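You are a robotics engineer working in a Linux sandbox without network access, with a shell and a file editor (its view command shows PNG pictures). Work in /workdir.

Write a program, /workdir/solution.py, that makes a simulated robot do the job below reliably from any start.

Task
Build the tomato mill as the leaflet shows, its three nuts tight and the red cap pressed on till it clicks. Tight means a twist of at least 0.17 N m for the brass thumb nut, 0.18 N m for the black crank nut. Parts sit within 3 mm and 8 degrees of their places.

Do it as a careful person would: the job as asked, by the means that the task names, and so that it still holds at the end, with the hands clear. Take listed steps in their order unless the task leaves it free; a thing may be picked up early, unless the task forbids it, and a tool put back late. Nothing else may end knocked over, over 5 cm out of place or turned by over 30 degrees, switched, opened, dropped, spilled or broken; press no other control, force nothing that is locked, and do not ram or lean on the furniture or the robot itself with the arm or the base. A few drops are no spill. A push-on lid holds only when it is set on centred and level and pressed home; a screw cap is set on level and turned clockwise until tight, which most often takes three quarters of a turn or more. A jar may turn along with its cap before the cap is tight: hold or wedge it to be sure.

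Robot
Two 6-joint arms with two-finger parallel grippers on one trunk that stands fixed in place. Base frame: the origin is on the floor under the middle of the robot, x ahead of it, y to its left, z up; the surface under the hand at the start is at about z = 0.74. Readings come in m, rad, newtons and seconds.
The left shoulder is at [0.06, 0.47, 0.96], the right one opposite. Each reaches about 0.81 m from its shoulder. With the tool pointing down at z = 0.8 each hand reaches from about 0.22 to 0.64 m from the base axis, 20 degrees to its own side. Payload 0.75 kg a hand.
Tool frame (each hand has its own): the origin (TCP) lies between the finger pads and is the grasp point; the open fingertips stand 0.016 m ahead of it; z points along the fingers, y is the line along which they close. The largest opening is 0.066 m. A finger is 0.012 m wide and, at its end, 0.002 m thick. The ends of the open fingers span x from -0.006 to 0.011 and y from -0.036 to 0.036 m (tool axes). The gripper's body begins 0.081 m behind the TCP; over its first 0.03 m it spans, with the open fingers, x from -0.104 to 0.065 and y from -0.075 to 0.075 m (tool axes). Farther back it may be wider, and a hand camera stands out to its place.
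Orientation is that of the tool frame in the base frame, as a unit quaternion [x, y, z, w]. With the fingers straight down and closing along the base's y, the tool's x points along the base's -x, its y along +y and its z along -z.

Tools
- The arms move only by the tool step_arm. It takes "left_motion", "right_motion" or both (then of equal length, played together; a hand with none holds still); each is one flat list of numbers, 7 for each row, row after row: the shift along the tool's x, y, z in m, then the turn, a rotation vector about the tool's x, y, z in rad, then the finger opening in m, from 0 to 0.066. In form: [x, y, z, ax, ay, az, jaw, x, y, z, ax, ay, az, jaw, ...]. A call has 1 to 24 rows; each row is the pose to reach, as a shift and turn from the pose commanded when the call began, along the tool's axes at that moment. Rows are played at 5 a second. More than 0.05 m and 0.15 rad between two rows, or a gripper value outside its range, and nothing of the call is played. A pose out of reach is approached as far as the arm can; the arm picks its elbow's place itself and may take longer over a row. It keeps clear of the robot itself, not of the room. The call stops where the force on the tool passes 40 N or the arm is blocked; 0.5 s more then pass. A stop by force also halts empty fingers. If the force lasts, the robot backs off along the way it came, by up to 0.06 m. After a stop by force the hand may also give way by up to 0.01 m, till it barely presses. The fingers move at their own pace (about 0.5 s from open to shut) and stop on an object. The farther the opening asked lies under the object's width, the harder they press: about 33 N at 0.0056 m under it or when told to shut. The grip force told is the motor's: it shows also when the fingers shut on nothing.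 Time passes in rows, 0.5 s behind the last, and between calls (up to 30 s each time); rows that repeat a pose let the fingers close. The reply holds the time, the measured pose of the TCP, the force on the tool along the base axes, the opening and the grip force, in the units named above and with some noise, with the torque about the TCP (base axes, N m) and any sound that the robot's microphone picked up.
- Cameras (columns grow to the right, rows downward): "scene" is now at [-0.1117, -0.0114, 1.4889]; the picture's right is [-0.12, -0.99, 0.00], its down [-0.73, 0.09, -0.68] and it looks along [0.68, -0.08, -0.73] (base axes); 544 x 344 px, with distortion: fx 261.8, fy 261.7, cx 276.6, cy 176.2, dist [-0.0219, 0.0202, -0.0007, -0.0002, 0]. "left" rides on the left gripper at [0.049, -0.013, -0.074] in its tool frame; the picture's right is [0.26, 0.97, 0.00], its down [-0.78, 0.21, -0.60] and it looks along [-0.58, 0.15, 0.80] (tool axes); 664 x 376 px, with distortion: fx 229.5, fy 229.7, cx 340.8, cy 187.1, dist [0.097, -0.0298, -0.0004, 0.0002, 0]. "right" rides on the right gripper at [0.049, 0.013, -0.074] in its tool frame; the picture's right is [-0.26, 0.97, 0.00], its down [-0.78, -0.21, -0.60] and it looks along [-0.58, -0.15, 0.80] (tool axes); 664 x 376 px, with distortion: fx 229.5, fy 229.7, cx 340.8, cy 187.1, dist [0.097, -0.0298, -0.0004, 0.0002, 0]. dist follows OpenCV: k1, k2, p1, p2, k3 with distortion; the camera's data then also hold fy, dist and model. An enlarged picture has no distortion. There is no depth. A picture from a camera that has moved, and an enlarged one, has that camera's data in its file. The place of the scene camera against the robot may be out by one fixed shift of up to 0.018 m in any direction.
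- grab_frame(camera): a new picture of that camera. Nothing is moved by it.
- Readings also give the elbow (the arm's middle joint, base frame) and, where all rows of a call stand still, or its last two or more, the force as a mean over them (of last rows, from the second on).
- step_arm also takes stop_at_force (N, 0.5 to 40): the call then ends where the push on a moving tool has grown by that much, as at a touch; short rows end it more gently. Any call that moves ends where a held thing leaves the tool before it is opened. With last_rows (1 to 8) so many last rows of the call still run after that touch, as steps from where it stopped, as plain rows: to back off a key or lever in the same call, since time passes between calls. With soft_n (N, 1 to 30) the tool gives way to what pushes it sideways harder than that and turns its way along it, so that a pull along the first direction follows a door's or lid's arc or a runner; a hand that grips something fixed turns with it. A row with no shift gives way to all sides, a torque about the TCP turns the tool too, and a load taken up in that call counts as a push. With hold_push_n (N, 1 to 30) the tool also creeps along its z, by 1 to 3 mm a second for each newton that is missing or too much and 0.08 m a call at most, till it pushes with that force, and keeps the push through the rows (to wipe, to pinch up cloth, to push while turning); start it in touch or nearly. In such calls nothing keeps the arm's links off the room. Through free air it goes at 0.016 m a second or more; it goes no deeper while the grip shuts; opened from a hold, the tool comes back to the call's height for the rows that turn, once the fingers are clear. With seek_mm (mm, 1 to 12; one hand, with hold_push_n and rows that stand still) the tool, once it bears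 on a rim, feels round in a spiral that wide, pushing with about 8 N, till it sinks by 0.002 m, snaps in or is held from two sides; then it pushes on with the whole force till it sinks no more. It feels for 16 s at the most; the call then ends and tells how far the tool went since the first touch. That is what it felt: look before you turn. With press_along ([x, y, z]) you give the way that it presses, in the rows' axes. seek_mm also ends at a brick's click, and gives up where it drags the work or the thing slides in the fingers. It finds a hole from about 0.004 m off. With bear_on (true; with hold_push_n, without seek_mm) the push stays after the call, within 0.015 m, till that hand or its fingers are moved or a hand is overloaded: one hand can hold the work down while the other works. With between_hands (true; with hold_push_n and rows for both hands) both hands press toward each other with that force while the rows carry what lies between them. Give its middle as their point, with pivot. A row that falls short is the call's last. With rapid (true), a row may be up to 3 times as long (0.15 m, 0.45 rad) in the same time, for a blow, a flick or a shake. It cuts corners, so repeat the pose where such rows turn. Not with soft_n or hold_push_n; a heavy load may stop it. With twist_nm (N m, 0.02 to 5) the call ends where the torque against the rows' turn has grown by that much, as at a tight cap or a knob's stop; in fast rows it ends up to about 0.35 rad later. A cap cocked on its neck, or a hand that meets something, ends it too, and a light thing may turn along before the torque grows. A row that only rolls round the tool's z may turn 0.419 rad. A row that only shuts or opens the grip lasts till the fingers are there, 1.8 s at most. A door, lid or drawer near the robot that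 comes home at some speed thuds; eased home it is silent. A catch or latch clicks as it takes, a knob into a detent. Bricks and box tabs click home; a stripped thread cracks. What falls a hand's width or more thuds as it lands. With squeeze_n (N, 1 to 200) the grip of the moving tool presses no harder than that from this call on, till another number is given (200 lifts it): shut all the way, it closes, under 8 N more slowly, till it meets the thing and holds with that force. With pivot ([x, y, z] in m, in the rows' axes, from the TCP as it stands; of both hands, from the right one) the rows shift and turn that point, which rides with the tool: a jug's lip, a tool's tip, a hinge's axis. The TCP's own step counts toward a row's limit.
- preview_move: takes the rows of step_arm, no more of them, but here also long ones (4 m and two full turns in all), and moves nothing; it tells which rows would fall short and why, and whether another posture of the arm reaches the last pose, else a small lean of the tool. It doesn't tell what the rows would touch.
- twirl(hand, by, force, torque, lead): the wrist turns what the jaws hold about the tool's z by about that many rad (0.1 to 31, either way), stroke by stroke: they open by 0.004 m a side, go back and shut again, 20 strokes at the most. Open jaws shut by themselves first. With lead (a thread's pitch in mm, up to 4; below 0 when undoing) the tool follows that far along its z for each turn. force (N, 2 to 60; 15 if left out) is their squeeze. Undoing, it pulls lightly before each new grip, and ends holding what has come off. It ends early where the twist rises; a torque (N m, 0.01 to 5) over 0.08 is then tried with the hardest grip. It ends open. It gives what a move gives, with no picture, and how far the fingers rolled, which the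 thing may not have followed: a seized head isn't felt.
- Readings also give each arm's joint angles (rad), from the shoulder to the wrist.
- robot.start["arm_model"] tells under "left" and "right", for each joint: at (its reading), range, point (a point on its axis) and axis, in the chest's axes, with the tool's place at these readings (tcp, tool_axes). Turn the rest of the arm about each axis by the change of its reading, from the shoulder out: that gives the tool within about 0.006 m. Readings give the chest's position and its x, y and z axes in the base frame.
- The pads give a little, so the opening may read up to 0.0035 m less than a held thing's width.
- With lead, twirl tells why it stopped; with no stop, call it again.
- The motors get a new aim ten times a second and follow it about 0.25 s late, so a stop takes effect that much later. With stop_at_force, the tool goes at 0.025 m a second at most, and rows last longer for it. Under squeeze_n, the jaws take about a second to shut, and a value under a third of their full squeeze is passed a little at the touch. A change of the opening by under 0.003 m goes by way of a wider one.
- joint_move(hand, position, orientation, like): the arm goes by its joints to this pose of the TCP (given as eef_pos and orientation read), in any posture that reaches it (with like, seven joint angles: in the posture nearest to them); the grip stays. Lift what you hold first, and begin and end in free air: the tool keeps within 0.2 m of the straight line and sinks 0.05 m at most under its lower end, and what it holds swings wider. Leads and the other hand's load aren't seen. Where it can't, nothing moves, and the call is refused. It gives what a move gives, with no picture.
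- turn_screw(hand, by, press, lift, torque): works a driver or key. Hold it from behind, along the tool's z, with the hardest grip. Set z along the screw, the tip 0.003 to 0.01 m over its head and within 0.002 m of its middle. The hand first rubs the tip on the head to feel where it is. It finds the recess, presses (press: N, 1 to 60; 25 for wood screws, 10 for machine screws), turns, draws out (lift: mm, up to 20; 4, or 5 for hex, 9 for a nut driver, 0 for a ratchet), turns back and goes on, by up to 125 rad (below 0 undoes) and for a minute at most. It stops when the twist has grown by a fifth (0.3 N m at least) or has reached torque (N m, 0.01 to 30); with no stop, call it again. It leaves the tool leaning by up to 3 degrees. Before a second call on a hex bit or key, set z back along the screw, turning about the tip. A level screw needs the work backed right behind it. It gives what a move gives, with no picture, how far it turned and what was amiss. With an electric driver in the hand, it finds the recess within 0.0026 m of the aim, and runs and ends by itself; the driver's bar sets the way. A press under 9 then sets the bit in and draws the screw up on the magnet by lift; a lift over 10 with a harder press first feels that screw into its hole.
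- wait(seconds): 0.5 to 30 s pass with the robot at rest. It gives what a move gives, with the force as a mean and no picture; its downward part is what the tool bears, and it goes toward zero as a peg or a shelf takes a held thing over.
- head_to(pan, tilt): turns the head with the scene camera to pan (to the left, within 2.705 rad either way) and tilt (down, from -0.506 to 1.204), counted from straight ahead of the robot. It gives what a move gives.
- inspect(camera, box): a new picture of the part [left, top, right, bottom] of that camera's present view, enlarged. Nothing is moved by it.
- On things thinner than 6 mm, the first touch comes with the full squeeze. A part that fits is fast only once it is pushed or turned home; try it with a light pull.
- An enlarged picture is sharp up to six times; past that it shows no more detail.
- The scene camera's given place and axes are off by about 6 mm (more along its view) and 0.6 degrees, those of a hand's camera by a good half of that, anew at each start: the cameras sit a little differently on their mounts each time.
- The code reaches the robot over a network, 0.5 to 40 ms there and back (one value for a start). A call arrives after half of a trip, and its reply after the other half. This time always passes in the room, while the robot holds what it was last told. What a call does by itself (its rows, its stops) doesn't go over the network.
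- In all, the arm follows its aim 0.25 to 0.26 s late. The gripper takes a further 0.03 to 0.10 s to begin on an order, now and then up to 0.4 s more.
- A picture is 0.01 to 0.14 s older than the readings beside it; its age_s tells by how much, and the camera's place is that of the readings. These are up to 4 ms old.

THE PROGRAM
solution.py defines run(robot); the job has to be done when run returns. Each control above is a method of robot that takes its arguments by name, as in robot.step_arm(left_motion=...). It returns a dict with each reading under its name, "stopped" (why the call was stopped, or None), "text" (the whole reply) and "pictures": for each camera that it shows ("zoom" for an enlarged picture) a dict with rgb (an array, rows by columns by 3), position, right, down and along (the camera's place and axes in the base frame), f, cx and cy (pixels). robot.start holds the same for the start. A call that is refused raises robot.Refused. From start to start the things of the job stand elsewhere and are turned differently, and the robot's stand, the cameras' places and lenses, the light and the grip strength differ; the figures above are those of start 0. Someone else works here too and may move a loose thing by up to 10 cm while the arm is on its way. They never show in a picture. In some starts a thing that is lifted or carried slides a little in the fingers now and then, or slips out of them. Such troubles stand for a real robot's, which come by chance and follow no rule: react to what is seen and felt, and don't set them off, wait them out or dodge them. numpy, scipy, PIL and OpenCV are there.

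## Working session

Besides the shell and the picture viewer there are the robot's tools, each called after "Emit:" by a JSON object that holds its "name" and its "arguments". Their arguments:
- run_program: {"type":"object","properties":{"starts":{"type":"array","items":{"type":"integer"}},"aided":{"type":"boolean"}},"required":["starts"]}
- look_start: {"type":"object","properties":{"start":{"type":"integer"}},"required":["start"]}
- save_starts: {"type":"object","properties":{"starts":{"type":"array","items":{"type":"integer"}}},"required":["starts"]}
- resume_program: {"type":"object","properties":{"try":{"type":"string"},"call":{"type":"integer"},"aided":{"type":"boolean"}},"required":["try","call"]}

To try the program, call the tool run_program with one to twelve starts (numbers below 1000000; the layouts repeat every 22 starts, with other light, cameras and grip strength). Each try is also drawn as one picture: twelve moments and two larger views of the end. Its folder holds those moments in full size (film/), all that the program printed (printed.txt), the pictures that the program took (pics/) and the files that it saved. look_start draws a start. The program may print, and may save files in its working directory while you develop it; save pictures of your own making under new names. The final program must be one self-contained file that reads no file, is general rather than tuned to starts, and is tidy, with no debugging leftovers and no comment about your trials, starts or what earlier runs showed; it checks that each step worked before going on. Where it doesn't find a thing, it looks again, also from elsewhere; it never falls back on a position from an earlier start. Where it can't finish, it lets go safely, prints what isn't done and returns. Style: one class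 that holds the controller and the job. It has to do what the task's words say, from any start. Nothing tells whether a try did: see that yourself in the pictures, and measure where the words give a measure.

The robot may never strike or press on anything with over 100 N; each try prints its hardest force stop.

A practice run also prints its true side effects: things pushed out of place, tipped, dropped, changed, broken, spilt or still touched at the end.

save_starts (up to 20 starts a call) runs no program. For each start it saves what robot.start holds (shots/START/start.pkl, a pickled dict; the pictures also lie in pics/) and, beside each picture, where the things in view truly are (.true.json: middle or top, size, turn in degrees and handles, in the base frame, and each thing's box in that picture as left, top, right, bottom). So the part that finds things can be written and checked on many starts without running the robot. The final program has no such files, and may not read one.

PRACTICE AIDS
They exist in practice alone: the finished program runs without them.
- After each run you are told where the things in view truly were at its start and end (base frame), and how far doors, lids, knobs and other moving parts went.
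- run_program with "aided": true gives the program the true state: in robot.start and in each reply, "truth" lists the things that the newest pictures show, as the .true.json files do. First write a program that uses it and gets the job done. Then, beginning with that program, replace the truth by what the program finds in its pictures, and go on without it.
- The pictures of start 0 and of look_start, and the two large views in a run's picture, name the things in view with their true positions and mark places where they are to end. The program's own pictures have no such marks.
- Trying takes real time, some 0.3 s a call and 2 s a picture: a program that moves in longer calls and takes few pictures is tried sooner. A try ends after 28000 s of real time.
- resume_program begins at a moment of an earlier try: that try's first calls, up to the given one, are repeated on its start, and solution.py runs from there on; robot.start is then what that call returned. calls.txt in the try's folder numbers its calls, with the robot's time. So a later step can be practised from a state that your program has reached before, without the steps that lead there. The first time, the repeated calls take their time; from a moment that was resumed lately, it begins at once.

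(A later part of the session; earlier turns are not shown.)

```bash
cd /workdir && for s in 20 60; do echo "=== $s"; cut -c1-230 runs/036_start$s/log.txt | grep -v "sync" | head -75; done
```

```text
=== 20
   0    0.0 survey
  68  100.7 lay_out
  68  100.7   move_aside bowl [345.9 -52.7 740. ]
  68  100.7     pick bowl left G(tilt 0.00)
  72  112.4       see l bowl*0 0.87/244 1.8 2.1 0.8 -0.2 0 -0
  74  115.1       see l stand 1.00/24 -0 1.7 0.6 0 -0.1 -0; bowl 0.93/179 0.1 0.7 0.8 -0.1 0 0; rotor 0.84/119 0.8 -0.5 0.1 -0 -0.1 0.1
  76  116.5       see l bowl 0.93/249 
  76  116.5       settle 1 [ 0.7 -0.2 -0.  -0.1 -0.1  0.2]
  78  119.8       settle 1 [-0.  -0.   0.5 -0.2  0.2  0.1]
  81  123.7       see l bowl*1 0.88/221 -2.1 2.9 2.4 -2.4 0.9 -1.3
  81  123.7     put_down left [376. 100. 740.] 0.0300
  85  129.8       see l bowl*0 0.87/214 
  89  134.6       see l bowl 0.92/275 
  89  134.6   -> True
  89  134.6   move_aside bridge [345.9 -52.7 740. ]
  89  134.6     pick bridge left G(tilt 0.00)
  93  150.8       see l bridge*0 1.00/173 1.2 -0.3 -0.6 0 -0 0.1
  95  153.4       see l stand 0.98/48 -0.4 0.8 -0.6 0 -0.1 -0; bridge 1.00/173 ; bowl 0.89/46 ; crank 0.80/20 
  97  154.9       see l bridge 0.99/233 
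  97  154.9       settle 1 [ 0.4 -0.   1.9  0.2 -0.4 -0. ]
 102  160.0       SYNC refused
 106  165.3       settle 8 [-0.1  0.4  7.7  0.2 -0.1 -0.1]
 109  168.8       see l bridge*2 0.96/216 -0.1 -3.8 -9.4 -20.6 1.5 -0.2
 109  168.8     put_down left [547. 550. 740.] 0.0420
 110  170.2       ! stopped in row 1 (left hand): the held thing left the tool; the commanded pose is now the measured one []
 110  170.2       TROUBLE Trouble the left arm was stopped: stopped in row 1 (left hand): the held thing left the tool; the commanded pose is now the measured one
 110  170.2 back_off right
 110  170.2 back_off left
 113  172.6 regain bridge
 118  177.4   examine bridge
 122  184.6     EXAMINED bridge ['0.99/258 a0.87'] [-0. -0.  1.]
 122  184.6     see l bridge 0.99/258 
 122  184.6   -> True
 122  184.6 lay_out
 122  184.6   move_aside bridge [346.  -52.7 739.9]
 122  184.6     pick bridge left G(tilt -0.20)
 126  193.3       see l bridge*0 1.00/182 
 128  195.6       see l stand 1.00/21 -0.6 1.6 -0.8 0.1 0 -0; bridge 1.00/182 ; bowl 0.84/31 
 130  197.1       see l bridge 0.98/247 
 137  205.7       settle 8 [ 0.5 -1.1 -1.5 -0.  -0.2 -0. ]
 139  208.8       settle 1 [-0.1 -0.2  1.   0.2 -0.   0. ]
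 142  212.3       see l bridge*0 0.97/233 
 142  212.3     put_down left [422. 550. 740.] 0.0420
 147  225.1       see l bridge*0 0.98/243 -0.6 -0.4 2.4 -0.6 0.6 0.1
 149  227.0       ! heard: thud ['heard']
 151  229.7       TROUBLE Astray the bridge did not stay where it was put
 151  229.7       see l NO bridge 0.41/166 -5.9 -0.3 -0.2 -0 0.1 3.2
 151  229.7 back_off left
 154  232.1 back_off right
 154  232.1 regain bridge
 199  292.6   TROUBLE Hopeless the bridge is nowhere to be seen
 199  292.6 back_off left
 199  292.6 back_off right
 199  292.6 regain bridge
 242  350.1   TROUBLE Hopeless the bridge is nowhere to be seen
 242  350.1 Traceback (most recent call last):
  File "full", line 5, in run
  File "mill", line 2469, in build
  File "mill", line 2465, in persist
  File "mill", line 2456, in persist
  File "mill", line 2441, in put_in_order
  File "wrap", line 133, in g
  File "mill", line 1365, in regain
mill.Hopeless: the bridge is nowhere to be seen

 242  350.1 back_off left
 242  350.1 back_off right
 242  350.1 END cpu 60
=== 60
   0    0.0 survey
  68  100.1 regain rotor
  71  100.1   examine rotor
  75  115.4     EXAMINED rotor ['0.34/340 a0.14', '0.48/184 a0.32'] None
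  75  115.4   -> False
  78  122.4   examine rotor
  84  133.7     EXAMINED rotor ['0.85/274 a0.62', '0.31/175 a0.16'] [0. 0. 1.]
  84  133.7     see l rotor 0.84/274 
  84  133.7   -> True
  84  133.7 slide_out bridge
  88  141.8   see l bridge*0 1.00/173 1.9 -2.4 1.3 -0.3 -0.2 -0
  90  144.6   see l stand 0.94/99 -0.8 0.5 0.7 -0.1 0 0.2; bridge 1.00/173 
  92  146.0   see l bridge 1.00/176 1 -0 0.9 0 -0.1 -0
  92  146.0   settle 1 [ 0.6 -0.5  0.6 -0.2 -0.1  0.1]
  94  149.3   settle 1 [-0.6  0.1 -0.3  0.1  0.  -0.2]
 101  158.8   examine bridge
 105  164.6     EXAMINED bridge ['0.58/239 a0.32'] None
 105  164.6   -> False
 105  164.6   TROUBLE Trouble the bridge is not where it was slid to
 105  164.6 back_off left
 108  167.7 back_off right
 108  167.7 regain bridge
 113  171.9   examine bridge
 117  179.1     EXAMINED bridge ['0.60/230 a0.33'] None
 117  179.1   -> False
 120  183.1   examine bridge
 124  188.3     EXAMINED bridge ['0.60/236 a0.30'] None
 124  188.3   -> False
 127  193.7   examine bridge
 131  200.1     EXAMINED bridge ['0.62/236 a0.30'] None
 131  200.1   -> False
 134  204.3   examine bridge
 138  209.7     EXAMINED bridge ['0.57/237 a0.31'] None
 138  209.7   -> False
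 147  225.2   examine bridge
 151  230.6     EXAMINED bridge ['0.59/236 a0.30'] None
 151  230.6   -> False
 156  240.3   examine bridge
 162  251.2     EXAMINED bridge ['0.58/234 a0.32'] None
 162  251.2   -> False
 166  258.9   examine bridge
 173  269.0     EXAMINED bridge ['0.57/236 a0.31'] None
 173  269.0   -> False
 182  281.8   examine bridge
 188  289.4     EXAMINED bridge ['0.59/239 a0.31'] None
 188  289.4   -> False
 191  293.1   examine bridge
 197  299.2     EXAMINED bridge ['0.62/234 a0.31'] None
 197  299.2   -> False
 197  299.2   TROUBLE Hopeless the bridge is nowhere to be seen
 197  299.2 back_off left
 200  302.2 back_off right
 200  302.2 regain bridge
 205  306.4   examine bridge
 209  313.6     EXAMINED bridge ['0.59/237 a0.31'] None
 209  313.6   -> False
 212  317.7   examine bridge
 216  322.9     EXAMINED bridge ['0.60/236 a0.30'] None
 216  322.9   -> False
 219  328.6   examine bridge
 223  335.0     EXAMINED bridge ['0.61/236 a0.30'] None
 223  335.0   -> False
 226  339.3   examine bridge
 230  344.6     EXAMINED bridge ['0.55/233 a0.31'] None
 230  344.6   -> False
 239  360.1   examine bridge
 243  365.2     EXAMINED bridge ['0.58/236 a0.31'] None
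 243  365.2   -> False
 248  375.1   examine bridge
 254  386.2     EXAMINED bridge ['0.60/240 a0.31'] None
 254  386.2   -> False
 258  394.1   examine bridge
 265  404.3     EXAMINED bridge ['0.60/236 a0.31'] None
 265  404.3   -> False
 274  416.7   examine bridge
```

```bash
cd /workdir && for s in 50; do echo "=== $s"; cut -c1-230 runs/036_start$s/log.txt | grep -v "sync" | head -60; done; echo === 45;  cut -c1-230 runs/036_start45/log.txt | head -70
```

```text
=== 50
   0    0.0 survey
  68  101.4 lay_out
  68  101.4   move_aside bowl [375.5 -38.3 740. ]
  68  101.4     pick bowl left G(tilt 0.00)
  72  112.7       see l bowl*0 0.96/235 -1.2 0.7 -0.1 0 0.3 -0
  74  115.3       see l bowl 0.90/166 0.6 -0.3 1.7 -0.1 0 0; rotor 0.75/52 0.3 -0.5 1.4 0 -0.2 -0.1; brass 0.81/37 -0 -2.6 -1.5 0.1 -0 0.1; grip 0.95/37 -0.1 -1.9 -1 0 0 0; cap 0.94/18 1.8 -2.1 -2.3 -0 -0 -0
  76  116.8       see l bowl 0.91/254 
  77  118.3       settle 2 [-0.7  0.7 -0.3 -0.3  0.3  0.1]
  80  122.8       settle 2 [ 0.2 -0.5 -0.5 -0.2 -0.  -0.1]
  83  126.3       see l bowl*1 0.91/220 1.6 -1.3 1.8 -1.1 2.3 1
  83  126.3     put_down left [401. 300. 740.] 0.0300
  87  133.8       see l bowl*0 0.90/220 
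  91  138.8       see l bowl 0.95/287 0.2 0.2 0.9 0 0.1 -0
  91  138.8   -> True
  91  138.8   move_aside bridge [375.5 -38.3 740. ]
  91  138.8     pick bridge left G(tilt 0.90)
  95  171.8       see l bridge*0 0.99/364 -0.3 -2.7 1 -0.3 -0.4 -0.1
  97  174.5       see l stand 0.92/177 -1.4 4.1 0.1 -0.2 -0 0.1; hopper 0.99/116 -0.7 3.6 2.5 0.3 0.5 -0.1; bridge 0.98/361 -0.2 -1.3 -0.8 0.1 -0.3 -0.1; grip 0.82/33 
  99  175.9       see l bridge 0.94/448 0.1 1 0.2 0 -0.4 -0
  99  175.9       settle 1 [-0.7  0.5 -0.3  0.2  0.2  0.1]
 101  179.0       settle 1 [ 0.3 -0.5  0.5 -0.4 -0.2  0.4]
 104  182.5       see l bridge*0 0.92/310 -0.5 1.7 1.3 -0 1 -0.6
 104  182.5     put_down left [422. 525. 740.] 0.0420
 110  200.5       see l bridge*1 0.92/239 0.1 2 -4.1 5.2 0.4 0.5
 112  202.6       ! heard: thud ['heard']
 113  205.3       ! heard: thud ['heard']
 114  205.3       TROUBLE Astray the bridge did not stay where it was put
 114  205.3       see l NO bridge 0.20/392 0.1 2 -0.3 -0.1 -0 -0.8
 114  205.3 back_off left
 117  207.8 back_off right
 117  207.8 regain bridge
 162  273.2   TROUBLE Hopeless the bridge is nowhere to be seen
 162  273.2 back_off left
 162  273.2 back_off right
 162  273.2 regain bridge
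 191  311.9   examine bridge
 195  317.9     EXAMINED bridge ['0.97/117 a0.53'] [ 0. -0.  1.]
 195  317.9     see r bridge 0.97/118 
 195  317.9   -> True
 195  317.9 lay_out
 195  317.9   move_aside bridge [375.5 -38.3 739.9]
 195  317.9   -> False
 195  317.9   move_aside grip [375.5 -38.3 739.9]
 195  317.9     pick grip right G(tilt 0.00)
 199  326.2       see r grip*0 0.97/140 -0.1 0.2 2.1 -0.1 0 0
 201  328.8       see r stand 0.91/235 -0.2 0.9 1.3 0.2 -0.4 0.2; bridge 0.54/52 ; sieve 0.82/51 -0.6 -3.1 2 0.2 -0.1 -0.1; rotor 0.89/63 1.3 0.6 -0.1 0 -0 -0.1; grip 0.98/56 ; cap 1.00/18 2.9 1.7 -1.9 0 -0 -0
 203  330.3       see r grip 0.99/202 -0.4 -1 0.5 -0.3 0.3 0
 203  330.3       settle 1 [ 0.1  0.7  0.2 -0.2  0.3  0.1]
 204  332.2       settle 0 [-0.7 -0.2  0.3  0.1 -0.1  0.2]
 207  335.7       see r grip*0 0.94/211 
 207  335.7     put_down right [ 328. -175.  740.] 0.0430
 211  341.7       see r grip*0 0.96/211 
 215  347.3       see r grip 0.97/179 -0.1 0.3 0.9 -0.2 0 0
 215  347.3   -> True
 215  347.3   move_aside cap [375.5 -38.3 739.9]
 215  347.3     pick cap right G(tilt 0.45)
 219  352.5       see r cap*0 0.84/88 -0.2 -1.5 1.7 -0.1 -0 -0
 221  355.4       see r stand 0.98/65 -0.6 -1.2 -0.4 -0.1 0.3 -0.3; NO bridge 0.06/156 ; NO rotor 0.48/29 -0.8 -0.8 -0.6 -0.1 0.2 0; NO cap 0.39/28 
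 223  356.9       see r cap 0.83/138 -2 -1.5 1.1 0 -0.3 0
 224  358.2       settle 2 [ 0.  -0.1  0.2  0.2  0.1  0.4]
=== 45
   0    0.0 survey
   2    4.1   sync [ 12.  -2.   3. -21.   5.  11.]
  23   36.0   sync [  1.  -4.   1.  -0. -12.   1.]
  68  100.3 lay_out
  68  100.3   move_aside bridge [361.4 -46.6 740. ]
  68  100.3     pick bridge right G(tilt 0.15)
  72  114.5       see r bridge*0 1.00/163 2.3 -2.5 0.5 -0.1 0.1 -0.2
  74  117.2       see r stand 0.78/129 ; bridge 1.00/163 ; bowl 0.77/57 1 1.8 -1.7 -0.2 0 -0.1
  76  118.6       see r bridge 0.99/157 
  76  118.6       settle 1 [0.8 1.  1.1 0.5 0.  0.1]
  78  121.9       settle 1 [-0.  -0.2  0.5  0.   0.1 -0.3]
  79  122.8       TROUBLE Astray the bridge is not between the fingers
  79  122.8 back_off left
  79  122.8 back_off right
  83  128.0 regain bridge
  88  132.3   examine bridge
  92  139.6     EXAMINED bridge ['0.99/317 a0.80'] [ 0. -0.  1.]
  92  139.6     see r bridge 0.99/319 0.7 -1.1 -1.1 0.2 -0.5 -0.1
  92  139.6   -> True
  92  139.6 lay_out
  92  139.6   move_aside bridge [361.5 -46.5 740. ]
  92  139.6     pick bridge right G(tilt 0.15)
  96  147.0       see r bridge*0 1.00/123 
  98  149.7       see r stand 0.78/132 0.3 -1 0.5 -0.2 -0.2 0.2; bridge 1.00/124 ; bowl 0.75/57 1.2 1.5 -1.4 -0.2 0.1 -0.1
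 100  151.2       see r bridge 0.99/158 
 100  151.2       settle 1 [ 1.1  0.5  0.8  0.5 -0.2 -0.2]
 101  153.2       settle 0 [-0.3 -0.7 -0.2 -0.2  0.2  0.2]
 102  154.2       TROUBLE Astray the bridge is not between the fingers
 102  154.2 back_off left
 102  154.2 back_off right
 106  159.4 regain bridge
 111  163.8   examine bridge
 115  171.1     EXAMINED bridge ['0.98/319 a0.79'] [ 0. -0.  1.]
 115  171.1     see r bridge 0.99/319 0.3 -1 -0.9 0.3 -0.4 -0.1
 115  171.1   -> True
 115  171.1 lay_out
 115  171.1   move_aside bridge [361.5 -46.5 740. ]
 115  171.1     pick bridge right G(tilt -0.20)
 119  178.3       see r bridge*0 1.00/122 
 121  180.9       see r stand 0.73/173 -0.2 -0.6 0.8 -0.3 -0 0.1; bridge 1.00/122 
 123  182.3       see r bridge 0.97/154 
 123  182.3       settle 1 [-0.2  0.5  0.4 -0.4 -0.2  0.1]
 125  185.6       settle 1 [-0.2 -0.3  0.8 -0.2  0.1  0. ]
 126  186.5       TROUBLE Astray the bridge is not between the fingers
 126  186.5 back_off left
 126  186.5 back_off right
 130  191.8 regain bridge
 135  196.3   examine bridge
 139  203.7     EXAMINED bridge ['0.98/317 a0.79'] [ 0. -0.  1.]
 139  203.7     see r bridge 0.98/317 
 139  203.7   -> True
 139  203.7 lay_out
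 139  203.7   move_aside first brass nut [361.5 -46.5 740. ]
 139  203.7     pick first brass nut left G(tilt 0.45)
 145  215.4       see l brass*0 0.84/135 0.4 0.8 -0.6 0.1 -0.1 -0
 147  217.9       see l brass 0.73/52 2 -0.6 -2.3 0 0 0; grip 0.69/26 -1.2 -0.1 1.1 -0.1 -0 -0.1
 148  217.9       TROUBLE Astray the first brass nut is not where it was
 148  217.9       see l NO brass 0.00/204 
 148  217.9 back_off left
 151  220.2 back_off right
 151  220.2 regain first brass nut
 156  224.5   examine first brass nut
 160  230.9     EXAMINED first brass nut ['0.82/137 a0.66', '0.58/143 a0.42', '0.43/215 a0.26', '0.51/218 a0.29'] [ 0. -0.  1.]
 160  230.9     see l brass 0.84/137 0.4 0.1 -2.2 -0.1 0 0
 160  230.9   -> True
 160  230.9 lay_out
 160  230.9   move_aside first brass nut [361.4 -46.5 740. ]
 160  230.9     pick first brass nut left G(tilt 0.30)
 164  236.7       see l brass*0 0.84/137 -1.7 -0.6 -0.2 -0.2 -0.1 0
 166  239.2       see l rotor 0.90/131 0.5 1.2 1.2 -0.1 0.1 0.2; brass 0.79/52 0.1 -0.4 -0.8 -0 -0 0
```

```bash
cd /workdir && ls runs/036_start20/pics | head -8; ls shots | tr '\n' ' '; python - <<'EOF'
import cv2,glob,numpy as np
ims=[]
for s in (20,21,50,45,60,37):
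    f=sorted(glob.glob('/workdir/runs/036_start%d/pics/*.png'%s)+glob.glob('/workdir/runs/036_start%d/pics/*.jpg'%s))
    f=[x for x in f if 'zoom' in x][0]; print(f)
    ims.append(cv2.resize(cv2.imread(f),(640,404)))
cv2.imwrite('/workdir/v/t.png',np.vstack([np.hstack(ims[:3]),np.hstack(ims[3:])]))
EOF
sed -n 1,82p src/f_find.py; sed -n 115,125p src/f_find.py
```

```text
000_left.json
000_left.png
000_right.json
000_right.png
000_scene.json
000_scene.png
007_zoom.json
007_zoom.png
0 1 10 11 12 13 14 15 16 17 18 19 2 3 4 5 6 7 8 9 /workdir/runs/036_start20/pics/007_zoom.png
/workdir/runs/036_start21/pics/007_zoom.png
/workdir/runs/036_start50/pics/007_zoom.png
/workdir/runs/036_start45/pics/007_zoom.png
/workdir/runs/036_start60/pics/007_zoom.png
/workdir/runs/036_start37/pics/007_zoom.png
# ---------------------------------------------------------------- finding things on the table

Find = namedtuple('Find', 'pose score fit picture')


def ground(picture, stride=1):
    """The point of the table's plane behind each pixel."""
    v, u = np.indices(picture.size[::-1])[:, ::stride, ::stride]
    return on_plane(picture, np.dstack([u, v]), TABLE)


def over_table(P):
    return np.all((P[..., :2] > TABLE_AREA[0]) & (P[..., :2] < TABLE_AREA[1]), axis=-1)


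def covered(picture, bodies):
    """The pixels in and right beside the bodies."""
    P = ground(picture, 3)
    mask = np.zeros(P.shape[:2], bool)
    for shape, T in bodies:
        mask |= hidden(shape, apply(inv(T), P.reshape(-1, 3) - MM * Z), apply(inv(T), picture.eye[:3, 3]),
                       -MM).reshape(mask.shape)
    mask = cv2.dilate(mask.astype(np.uint8), np.ones((3, 3), np.uint8))
    return cv2.resize(mask, None, fx=3, fy=3, interpolation=cv2.INTER_NEAREST)[:picture.size[1], :picture.size[0]] > 0


def sort_colours(picture):
    """Gives a picture a mask for each colour, and one of the table's pixels that nothing known explains."""
    picture.unexplained = over_table(ground(picture)) & ~covered(picture, picture.screens)
    log = np.log(cv2.GaussianBlur(picture.rgb.astype(np.float32), (0, 0), 1.0) + 8)
    log -= np.median(log[picture.unexplained], axis=0) if picture.unexplained.any() else 0
    tints = (log[..., 0] - log[..., 1], log[..., 2] - log[..., 1], log[..., 1])
    picture.colours = {name: np.all([(low < tint) & (tint < high) for tint, (low, high) in zip(tints, ranges)], axis=0)
                       for name, ranges in COLOURS.items()}


def patches(pictures, kind):
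    """Places where a part's colour gathers, the strongest first."""
    found = []
    for picture in pictures:
        scale = picture.f / project(picture, on_plane(picture, picture.size / 2, TABLE))[1]
        mask = (picture.colours[kind.colour] & picture.unexplained).astype(np.float32)
        width = max(1.5, 0.22 * kind.radius * scale)
        density, around = (cv2.GaussianBlur(cv2.pyrDown(mask), (0, 0), k * width) for k in (1, 2.5))
        density -= around * (2.0 if kind.radius < 0.02 else 0.0)
        for v, u in np.argwhere((density > 0.025) & (density >= cv2.dilate(density, np.ones((5, 5), np.uint8)))):
            uv = 2.0 * np.array([u, v])
            room = min(*uv, *(picture.size - uv)) / (kind.radius * scale + 10)
            found.append((density[v, u] * min(room, 1), picture, on_plane(picture, uv, TABLE + 0.015)))
    return sorted(found, key=lambda patch: -patch[0])


def sweep(picture, name, point, rest):
    """The best pose near a point, or None, for a kind of part that lies on the table in the given way."""
    kind, best = KINDS[name], (0.0, None)
    period, centre = kind.turn if abs(rest[2, 2]) > 0.99 else 2 * np.pi, middle_of(name, rest)
    reach = int((0.6 * kind.radius + 0.5 * min(kind.height, 0.05) + 0.006) * picture.f / project(picture, point)[1])
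    for yaw in np.arange(0, period, 0.12 if kind.radius > 0.1 else 0.2) if period else [0.0]:
        T = shift([*point[:2], TABLE]) @ spin(yaw) @ shift(-centre * [1, 1, 0]) @ rest
        for score, by in slide(picture, [(SHAPES[name], T)], min(reach, 120), picture.screens, 1):
            if score > best[0]:
                middle = np.r_[point[:2], TABLE + centre[2] * 2 / 3]
                best = score, shift(on_plane(picture, project(picture, middle)[0] + by, middle[2]) - middle) @ T
    return best[1]


def refine(picture, name, T):
    """A part's pose on the table near T, how well the picture agrees with it, and the last fit."""
    if T is None:
        return Find(None, 0.0, None, picture)
    shape = SHAPES[name]
    turns = np.arange(-16, 17) * 0.035 if KINDS[name].turn or abs(T[2, 2]) < 0.99 else [0.0]
    for prior in spread(8, 8, 0.3, 0.3, 0.3, 6), spread(3, 3, 1.5, 1, 1, 3):
        T = max((nudged(T, np.r_[0, 0, 0, 0, 0, a], middle_of(name, T)) for a in turns),
                key=lambda turned: agreement(picture, [(shape, turned)], picture.screens))
        found = match(picture, [(shape, T)], T[:3, 3], prior, picture.screens, 1)
        T = nudged(T, found.move)
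    shown, whole = outline(picture, [(shape, T)], picture.screens), outline(picture, [(shape, T)], margin=-1000)
    score = agreement(picture, [(shape, T)], picture.screens) * min(1.0, 1.3 * len(shown[0]) / max(len(whole[0]), 1))
    return Find(T, score, found, picture)


        hull = cv2.approxPolyDP(hull, 0.012, True)[:, 0]
        sides = [np.array(side) for side in zip(hull, np.roll(hull, 1, axis=0)) if abs(side[0][1] - side[1][1]) > 0.2]
        ends = min(sides, key=lambda side: side[:, 0].mean(), default=ends)
    along = unit(ends[1] - ends[0])
    ends = ends + np.outer([-0.02, 0.02], along)
    corners = np.vstack([ends - [0.005, 0], ends + [0.1, 0]]) / MM
    return block(np.vstack([at_height(corners, TABLE / MM), at_height(corners + [50, 0], TABLE / MM + 280)]))
```

View /workdir/v/t.png

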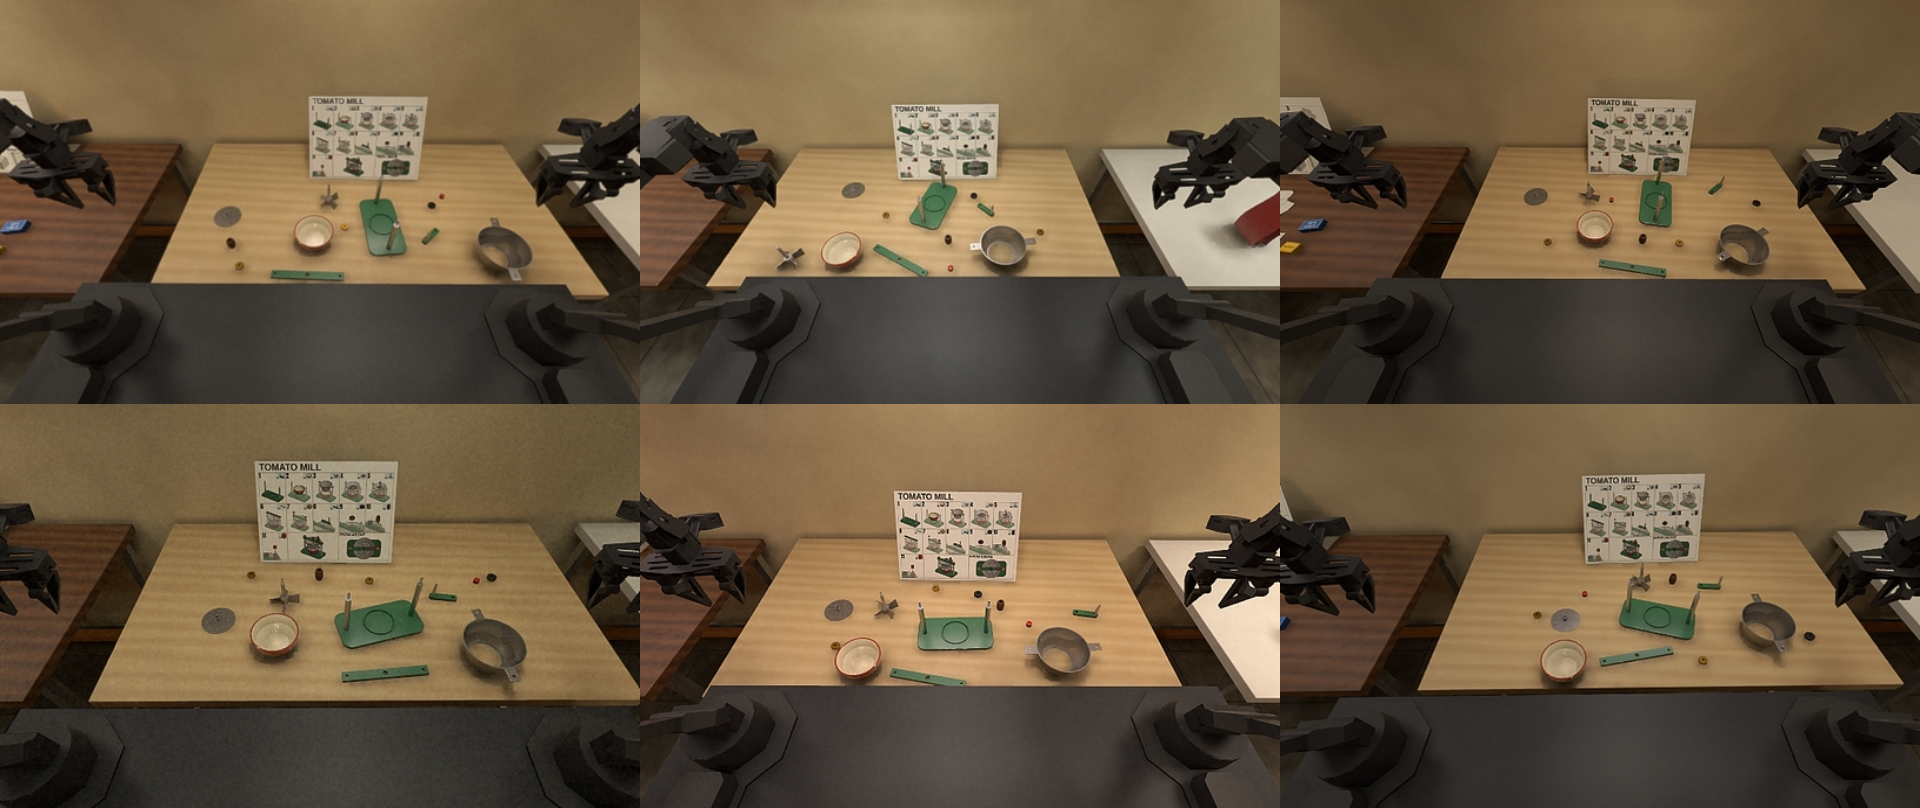

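```bash
cd /workdir; ls; wc -l src/*.py; ls runs | tail -15
```

```text
__pycache__
build.sh
dev
lg
mont.py
pics
runs
shots
solution.py
src
start0
v
   197 src/a_geometry.py
   175 src/b_shapes.py
   163 src/c_vision.py
   149 src/d_grasps.py
   111 src/e_tables.py
   123 src/f_find.py
   192 src/g_class.py
   261 src/h_look.py
   334 src/i_plan.py
   183 src/j_move.py
   323 src/k_hands.py
   278 src/m_job.py
  2489 total
033_start24
034_start32
035_start32
036_start20
036_start21
036_start37
036_start40
036_start44
036_start45
036_start49
036_start50
036_start54
036_start56
036_start57
036_start60
```

```bash
cd /workdir; cat src/m_job.py
```

```text
    # ------------------------------------------------------------ the job

    def move_aside(self, part, site):
        """Moves a part to a better place on the table, if there is a way to."""
        _, plan, spot = self.choose_spot(part, site)
        if plan:
            part.visited.append(part.pose[:3, 3])
            self.pick(part, plan.hand, plan.grasp)
            self.put_down(plan.hand, spot, plan.grasp.opening)
        return plan is not None

    def drag_stand(self, site):
        """Pulls the stand some way toward a site by one of its posts."""
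        stand = self.parts['stand']
        hand, grasp, by = self.choose_drag(site)
        self.park(OTHER[hand])
        self.take_hold(stand, hand, grasp)
        post = apply(stand.pose @ grasp.pose, PADS)
        moved = self.haul(hand, by)
        self.set_jaw(hand, grasp.opening)
        # The far post stays about where it was.
        lever_arm = 2 * (post - stand.pose[:3, 3])
        turn = wrap(heading(lever_arm + moved) - heading(lever_arm))
        last = stand.pose
        self.lay(stand, nudged(last, np.r_[moved, 0, 0, turn], post), 8)
        self.follow_stand(last)
        self.withdraw(hand)
        if not self.observe(self.snap(hand), stand):
            raise Astray(stand, 'is not where it was pulled to')

    def handy(self, part, site):
        plan = self.mounting(part, part.pose, site)
        return plan is not None and plan.cost < 8

    def share_out(self, site):
        """Settles who turns the black nut; the crank will point to the other hand. Gives the site so turned."""
        stand, (one, two) = self.parts['stand'], (part for part in self.parts.values() if part.kind == 'brass')
        self.worker = min(SIDE, key=lambda hand: max(norm((site[:3, 3] - shoulder(hand))[:2]), 0.54)
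                          + 0.001 * norm(self.parts['black nut'].pose[:3, 3] - shoulder(hand)))
        if site[1, 0] * SIDE[self.worker] < 0:
            site, stand.pose = site @ spin(np.pi), stand.pose @ spin(np.pi)
        # Each stud gets the brass nut that lies nearer to its side.
        if (one.pose - two.pose)[1, 3] * site[1, 0] < 0:
            one.pose, two.pose, one.slot, two.slot = two.pose, one.pose, two.slot, one.slot
        return site

    def make_room(self, site):
        """Moves aside what lies in the stand's way to a site, or could not be mounted from where it lies."""
        loose = self.loose()
        for _ in range(3):
            loose = [part for part in loose if self.in_the_way(part, site) or not self.handy(part, site)]
            for part in sorted(loose, key=lambda part: not self.in_the_way(part, site)):
                if len(part.visited) < 3:
                    self.move_aside(part, site)

    def lay_out(self):
        """Brings the stand within the arms' reach, and each part to where it can be mounted from."""
        stand = self.parts['stand']
        site = self.share_out(self.choose_site())
        for drags in range(10):
            off = max(norm((stand.pose - site) @ [s * STUD * MM, 0, 0, 1]) for s in (1, -1))
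            if workability(stand.pose) > 0.002 and off < 0.02 + 0.01 * drags:
                self.make_room(self.share_out(stand.pose))
                stand.mounted = True
                return
            if not drags or any(self.in_the_way(part, site) for part in self.loose()):
                self.make_room(site)
            self.drag_stand(site)
        raise Trouble('the stand does not come within reach')

    def fetch(self, part):
        """Takes a part in a grasp that it can be mounted with, by way of the table if need be."""
        site = self.parts['stand'].pose
        for moves in range(5):
            plan = self.mounting(part, part.pose, site)
            if plan and (plan.cost < 10 or moves):
                self.pick(part, plan.hand, plan.grasp)
                return plan
            beside = [other for other in self.loose()
                      if norm(self.middle(other) - self.middle(part)) < KINDS[other.kind].radius + 0.17]
            beside.sort(key=lambda other: norm(self.middle(other) - self.middle(part)))
            if not any(self.move_aside(other, site) for other in beside):
                break
        raise Trouble('there is no way to bring the %s to the mill' % part.name)

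    def fit_nut(self, part):
        """Screws on a nut, or goes on with that; against the black one the other hand holds the crank by its pin."""
        crank = self.parts['crank']
        if not part.mounted:
            part.fitter = self.fetch(part).hand
        hand, other = part.fitter, OTHER[part.fitter]
        place = self.seat(part)[:3, 3] + NUT_GRASP * Z
        q = self.reachable(hand, pointing(hand, place))
        hold, rolls = self.choose_hold(hand, q) if part.kind == 'black' else (None, ROLLS[[0, -1]])
        first = pointing(hand, place, roll=SIDE[hand] * (rolls[0] + 0.15))
        if part.mounted:
            self.park(other)
            self.set_jaw(hand, NUT_OPENING)
            self.travel(hand, backed(first))
            self.observe_mill(self.snap(hand))
            self.glide(hand, self.over_nut(hand, part), 0.005)
        else:
            self.insert(hand, self.approach(hand, spin(heading((inv(self.seat(part)) @ first @ part.in_hand)[:3, 0]))))
        if hold:
            self.take_hold(crank, other, hold)
        steady = self.tool(other)
        if not part.mounted:
            self.start_nut(hand, rolls)
        self.screw(part, hand, rolls)
        if hold:
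            self.settle(other, steady, 4, free=False)
            self.set_jaw(other, hold.opening)
            self.withdraw(other)
            self.move_group([crank], np.zeros(6), spread(0.3, 0.3, 0.5, 1, 1.5, 2))
        self.withdraw(hand)

    def mount(self, part):
        """Puts a part into its place and makes sure that it is there."""
        if not self.parts['stand'].mounted:
            self.lay_out()
        if part.kind in ('brass', 'black'):
            self.fit_nut(part)
        else:
            plan = self.fetch(part)
            goal, self.sound = self.approach(plan.hand, plan.turn), ''
            self.insert(plan.hand, goal)
            if part.kind == 'rotor':
                self.centre_rotor(plan.hand, goal)
            elif part.kind == 'cap':
                self.press(plan.hand)
            self.release(plan.hand, plan.grasp.opening)
            self.withdraw(plan.hand)
        if not self.sits(part):
            raise Trouble('the %s does not sit in its place' % part.name)
        self.undone.remove(part.name)

    def crank_angle(self):
        return wrap(heading(self.parts['crank'].pose[:3, 0]) - heading(self.parts['stand'].pose[:3, 0]), np.pi)

    def turn_crank(self, by):
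        """Turns the crank a little by its grip."""
        grip, hub = self.parts['grip'], self.parts['crank'].pose[:3, 3]
        goal = nudged(grip.pose, np.r_[0, 0, 0, 0, 0, by], hub)
        plan = self.transfer(grip, grip.pose, goal @ spins(0), grasps('grip'), self.obstacles(grip))
        if plan is None:
            raise Trouble('no hand can turn the crank')
        hand = plan.hand
        self.take_hold(grip, hand, plan.grasp)
        start, pin, hub = self.tool(hand), self.middle(grip), self.parts['crank'].pose[:3, 3]
        goal = shift((rot_z(np.clip(-self.crank_angle(), -0.4, 0.4)) - np.eye(3)) @ (pin - hub)) @ start
        self.glide(hand, goal, 0.003, False)
        self.settle(hand, goal, 4, free=False)
        turned = wrap(heading(apply(self.tool(hand) @ inv(start), pin) - hub) - heading(pin - hub))
        self.relax(hand)
        self.set_jaw(hand, plan.grasp.opening)
        self.move_group(self.built(*CRANKED), np.r_[0, 0, 0, 0, 0, turned], CRANK_TURN / 10)
        self.withdraw(hand)
        self.observe_mill(self.snap(hand))

    def align_crank(self):
        """Sees to it that the crank lies along the bridge."""
        for tries in range(5):
            for hand in SIDE:
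                self.park(hand)
            self.observe_mill(self.head_view())
            if abs(self.crank_angle()) < 0.05 + 0.01 * tries:
                return self.undone.remove('last turn of the crank')
            self.turn_crank(np.clip(-self.crank_angle(), -0.4, 0.4))
        raise Trouble('the crank does not come to lie along the bridge')

    def stand_up(self, part):
        """Stands a fallen part up again, a quarter turn at a time."""
        for _ in range(5):
            plan, goal = self.choose_turn(part)
            self.pick(part, plan.hand, plan.grasp)
            self.put_down(plan.hand, goal, plan.grasp.opening)
            if not self.examine(part):
                raise Trouble('the %s has rolled away' % part.name)
            if part.pose[2, 2] > 0.9:
                return
        raise Trouble('the %s does not stay upright' % part.name)

    def slide_out(self, part):
        """Slides the bridge, under shut fingertips, away from the robot's deck, beside which no hand could take it."""
        by = (0.256 - part.pose[0, 3]) * X
        cost, hand, way = self.choose_slide(part, by)
        if cost < np.inf:
            self.park(OTHER[hand])
            self.take_hold(part, hand, way)
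            bearing = shift(-0.011 * Z) @ part.pose @ way.pose
            self.glide(hand, bearing, 0.003, False)
            self.run_through(hand, [self.reachable(hand, shift(t * by) @ bearing) for t in np.linspace(0.1, 1, 10)], False)
            self.relax(hand)
            self.lay(part, shift(0.7 * by) @ part.pose, 10)
            self.withdraw(hand)
            self.renew_aim(hand)
            if not self.examine(part):
                raise Trouble('the %s is not where it was slid to' % part.name)

    def back_off(self, hand):
        """Brings a hand into free air; what it still carries goes back onto the table."""
        arm = self.arms[hand]
        part = arm.held
        if np.abs(arm.q - PARKED).max() < 0.1:
            return
        self.relax(hand)
        if part and arm.opening > 0.001:
            if norm((part.pose - self.seat(part))[:2, 3]) < 0.02 and self.parts[SEATS[part.name].support].mounted:
                rise = SEATS[part.name].clear * MM - self.height(part)
                self.glide(hand, shift(max(rise, 0) * Z) @ self.tool(hand), 0.005)
            self.park(OTHER[hand])
            self.put_down(hand, self.choose_rest(hand), arm.opening + 0.012)
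        else:
            if part:
                part.hand, part.pose, arm.held = None, None, None
            self.set_jaw(hand, arm.opening + 0.015 * (arm.jaw == 0))
            if self.clearance(hand, [arm.q], arm.opening, self.obstacles())[0] < 0.03:
                self.withdraw(hand)

    def get_clear(self):
        for hand in sorted(SIDE, key=lambda hand: bool(self.arms[hand].held)):
            self.back_off(hand)
        if self.parts['stand'].mounted:
            self.observe_mill(self.head_view())

    def put_in_order(self, astray):
        """Looks for what is lost, stands up what has fallen over, and gets the bridge away from the deck."""
        for part in self.parts.values():
            if part.pose is None or part is astray:
                self.regain(part)
        for part in self.loose():
            if part.pose[2, 2] < 0.9:
                self.stand_up(part)
            elif part.kind == 'bridge' and part.pose[0, 3] < 0.24:
                self.slide_out(part)

    def persist(self, step, *args):
        """Does a step; after a trouble the hands get clear, things are put in order, and the step begins anew."""
        astray, times, complaints = None, 0, []
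        for attempt in range(10):
            try:
                if attempt:
                    self.get_clear()
                # What is missed on the mill gets a second look before the table is searched for it.
                self.put_in_order(astray if astray and (times > 1 or not astray.mounted) else None)
                return step(*args)
            except Trouble as trouble:
                print('Trouble:', trouble)
                last, part = trouble, getattr(trouble, 'part', None)
                astray, times = part, times + 1 if part is astray else 1
                complaints.append(str(trouble))
                if complaints.count(str(trouble)) > (1 if isinstance(trouble, Hopeless) else 4):
                    break
        raise last

    def build(self):
        self.survey()
        self.persist(self.lay_out)
        for name in SEATS:
            self.persist(self.mount, self.parts[name])
        self.persist(self.align_crank)

    def leave(self):
        """Gets both hands empty and clear of the work."""
        for hand in sorted(SIDE, key=lambda hand: bool(self.arms[hand].held)):
            with suppress(Trouble):
                self.back_off(hand)
                self.park(hand)


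def run(robot):
    builder = MillBuilder(robot)
    try:
        builder.build()
    except Trouble as trouble:
        print('Giving up:', trouble)
    builder.leave()
    print('Not done: ' + ', '.join(builder.undone) if builder.undone else 'The mill is built.')
```

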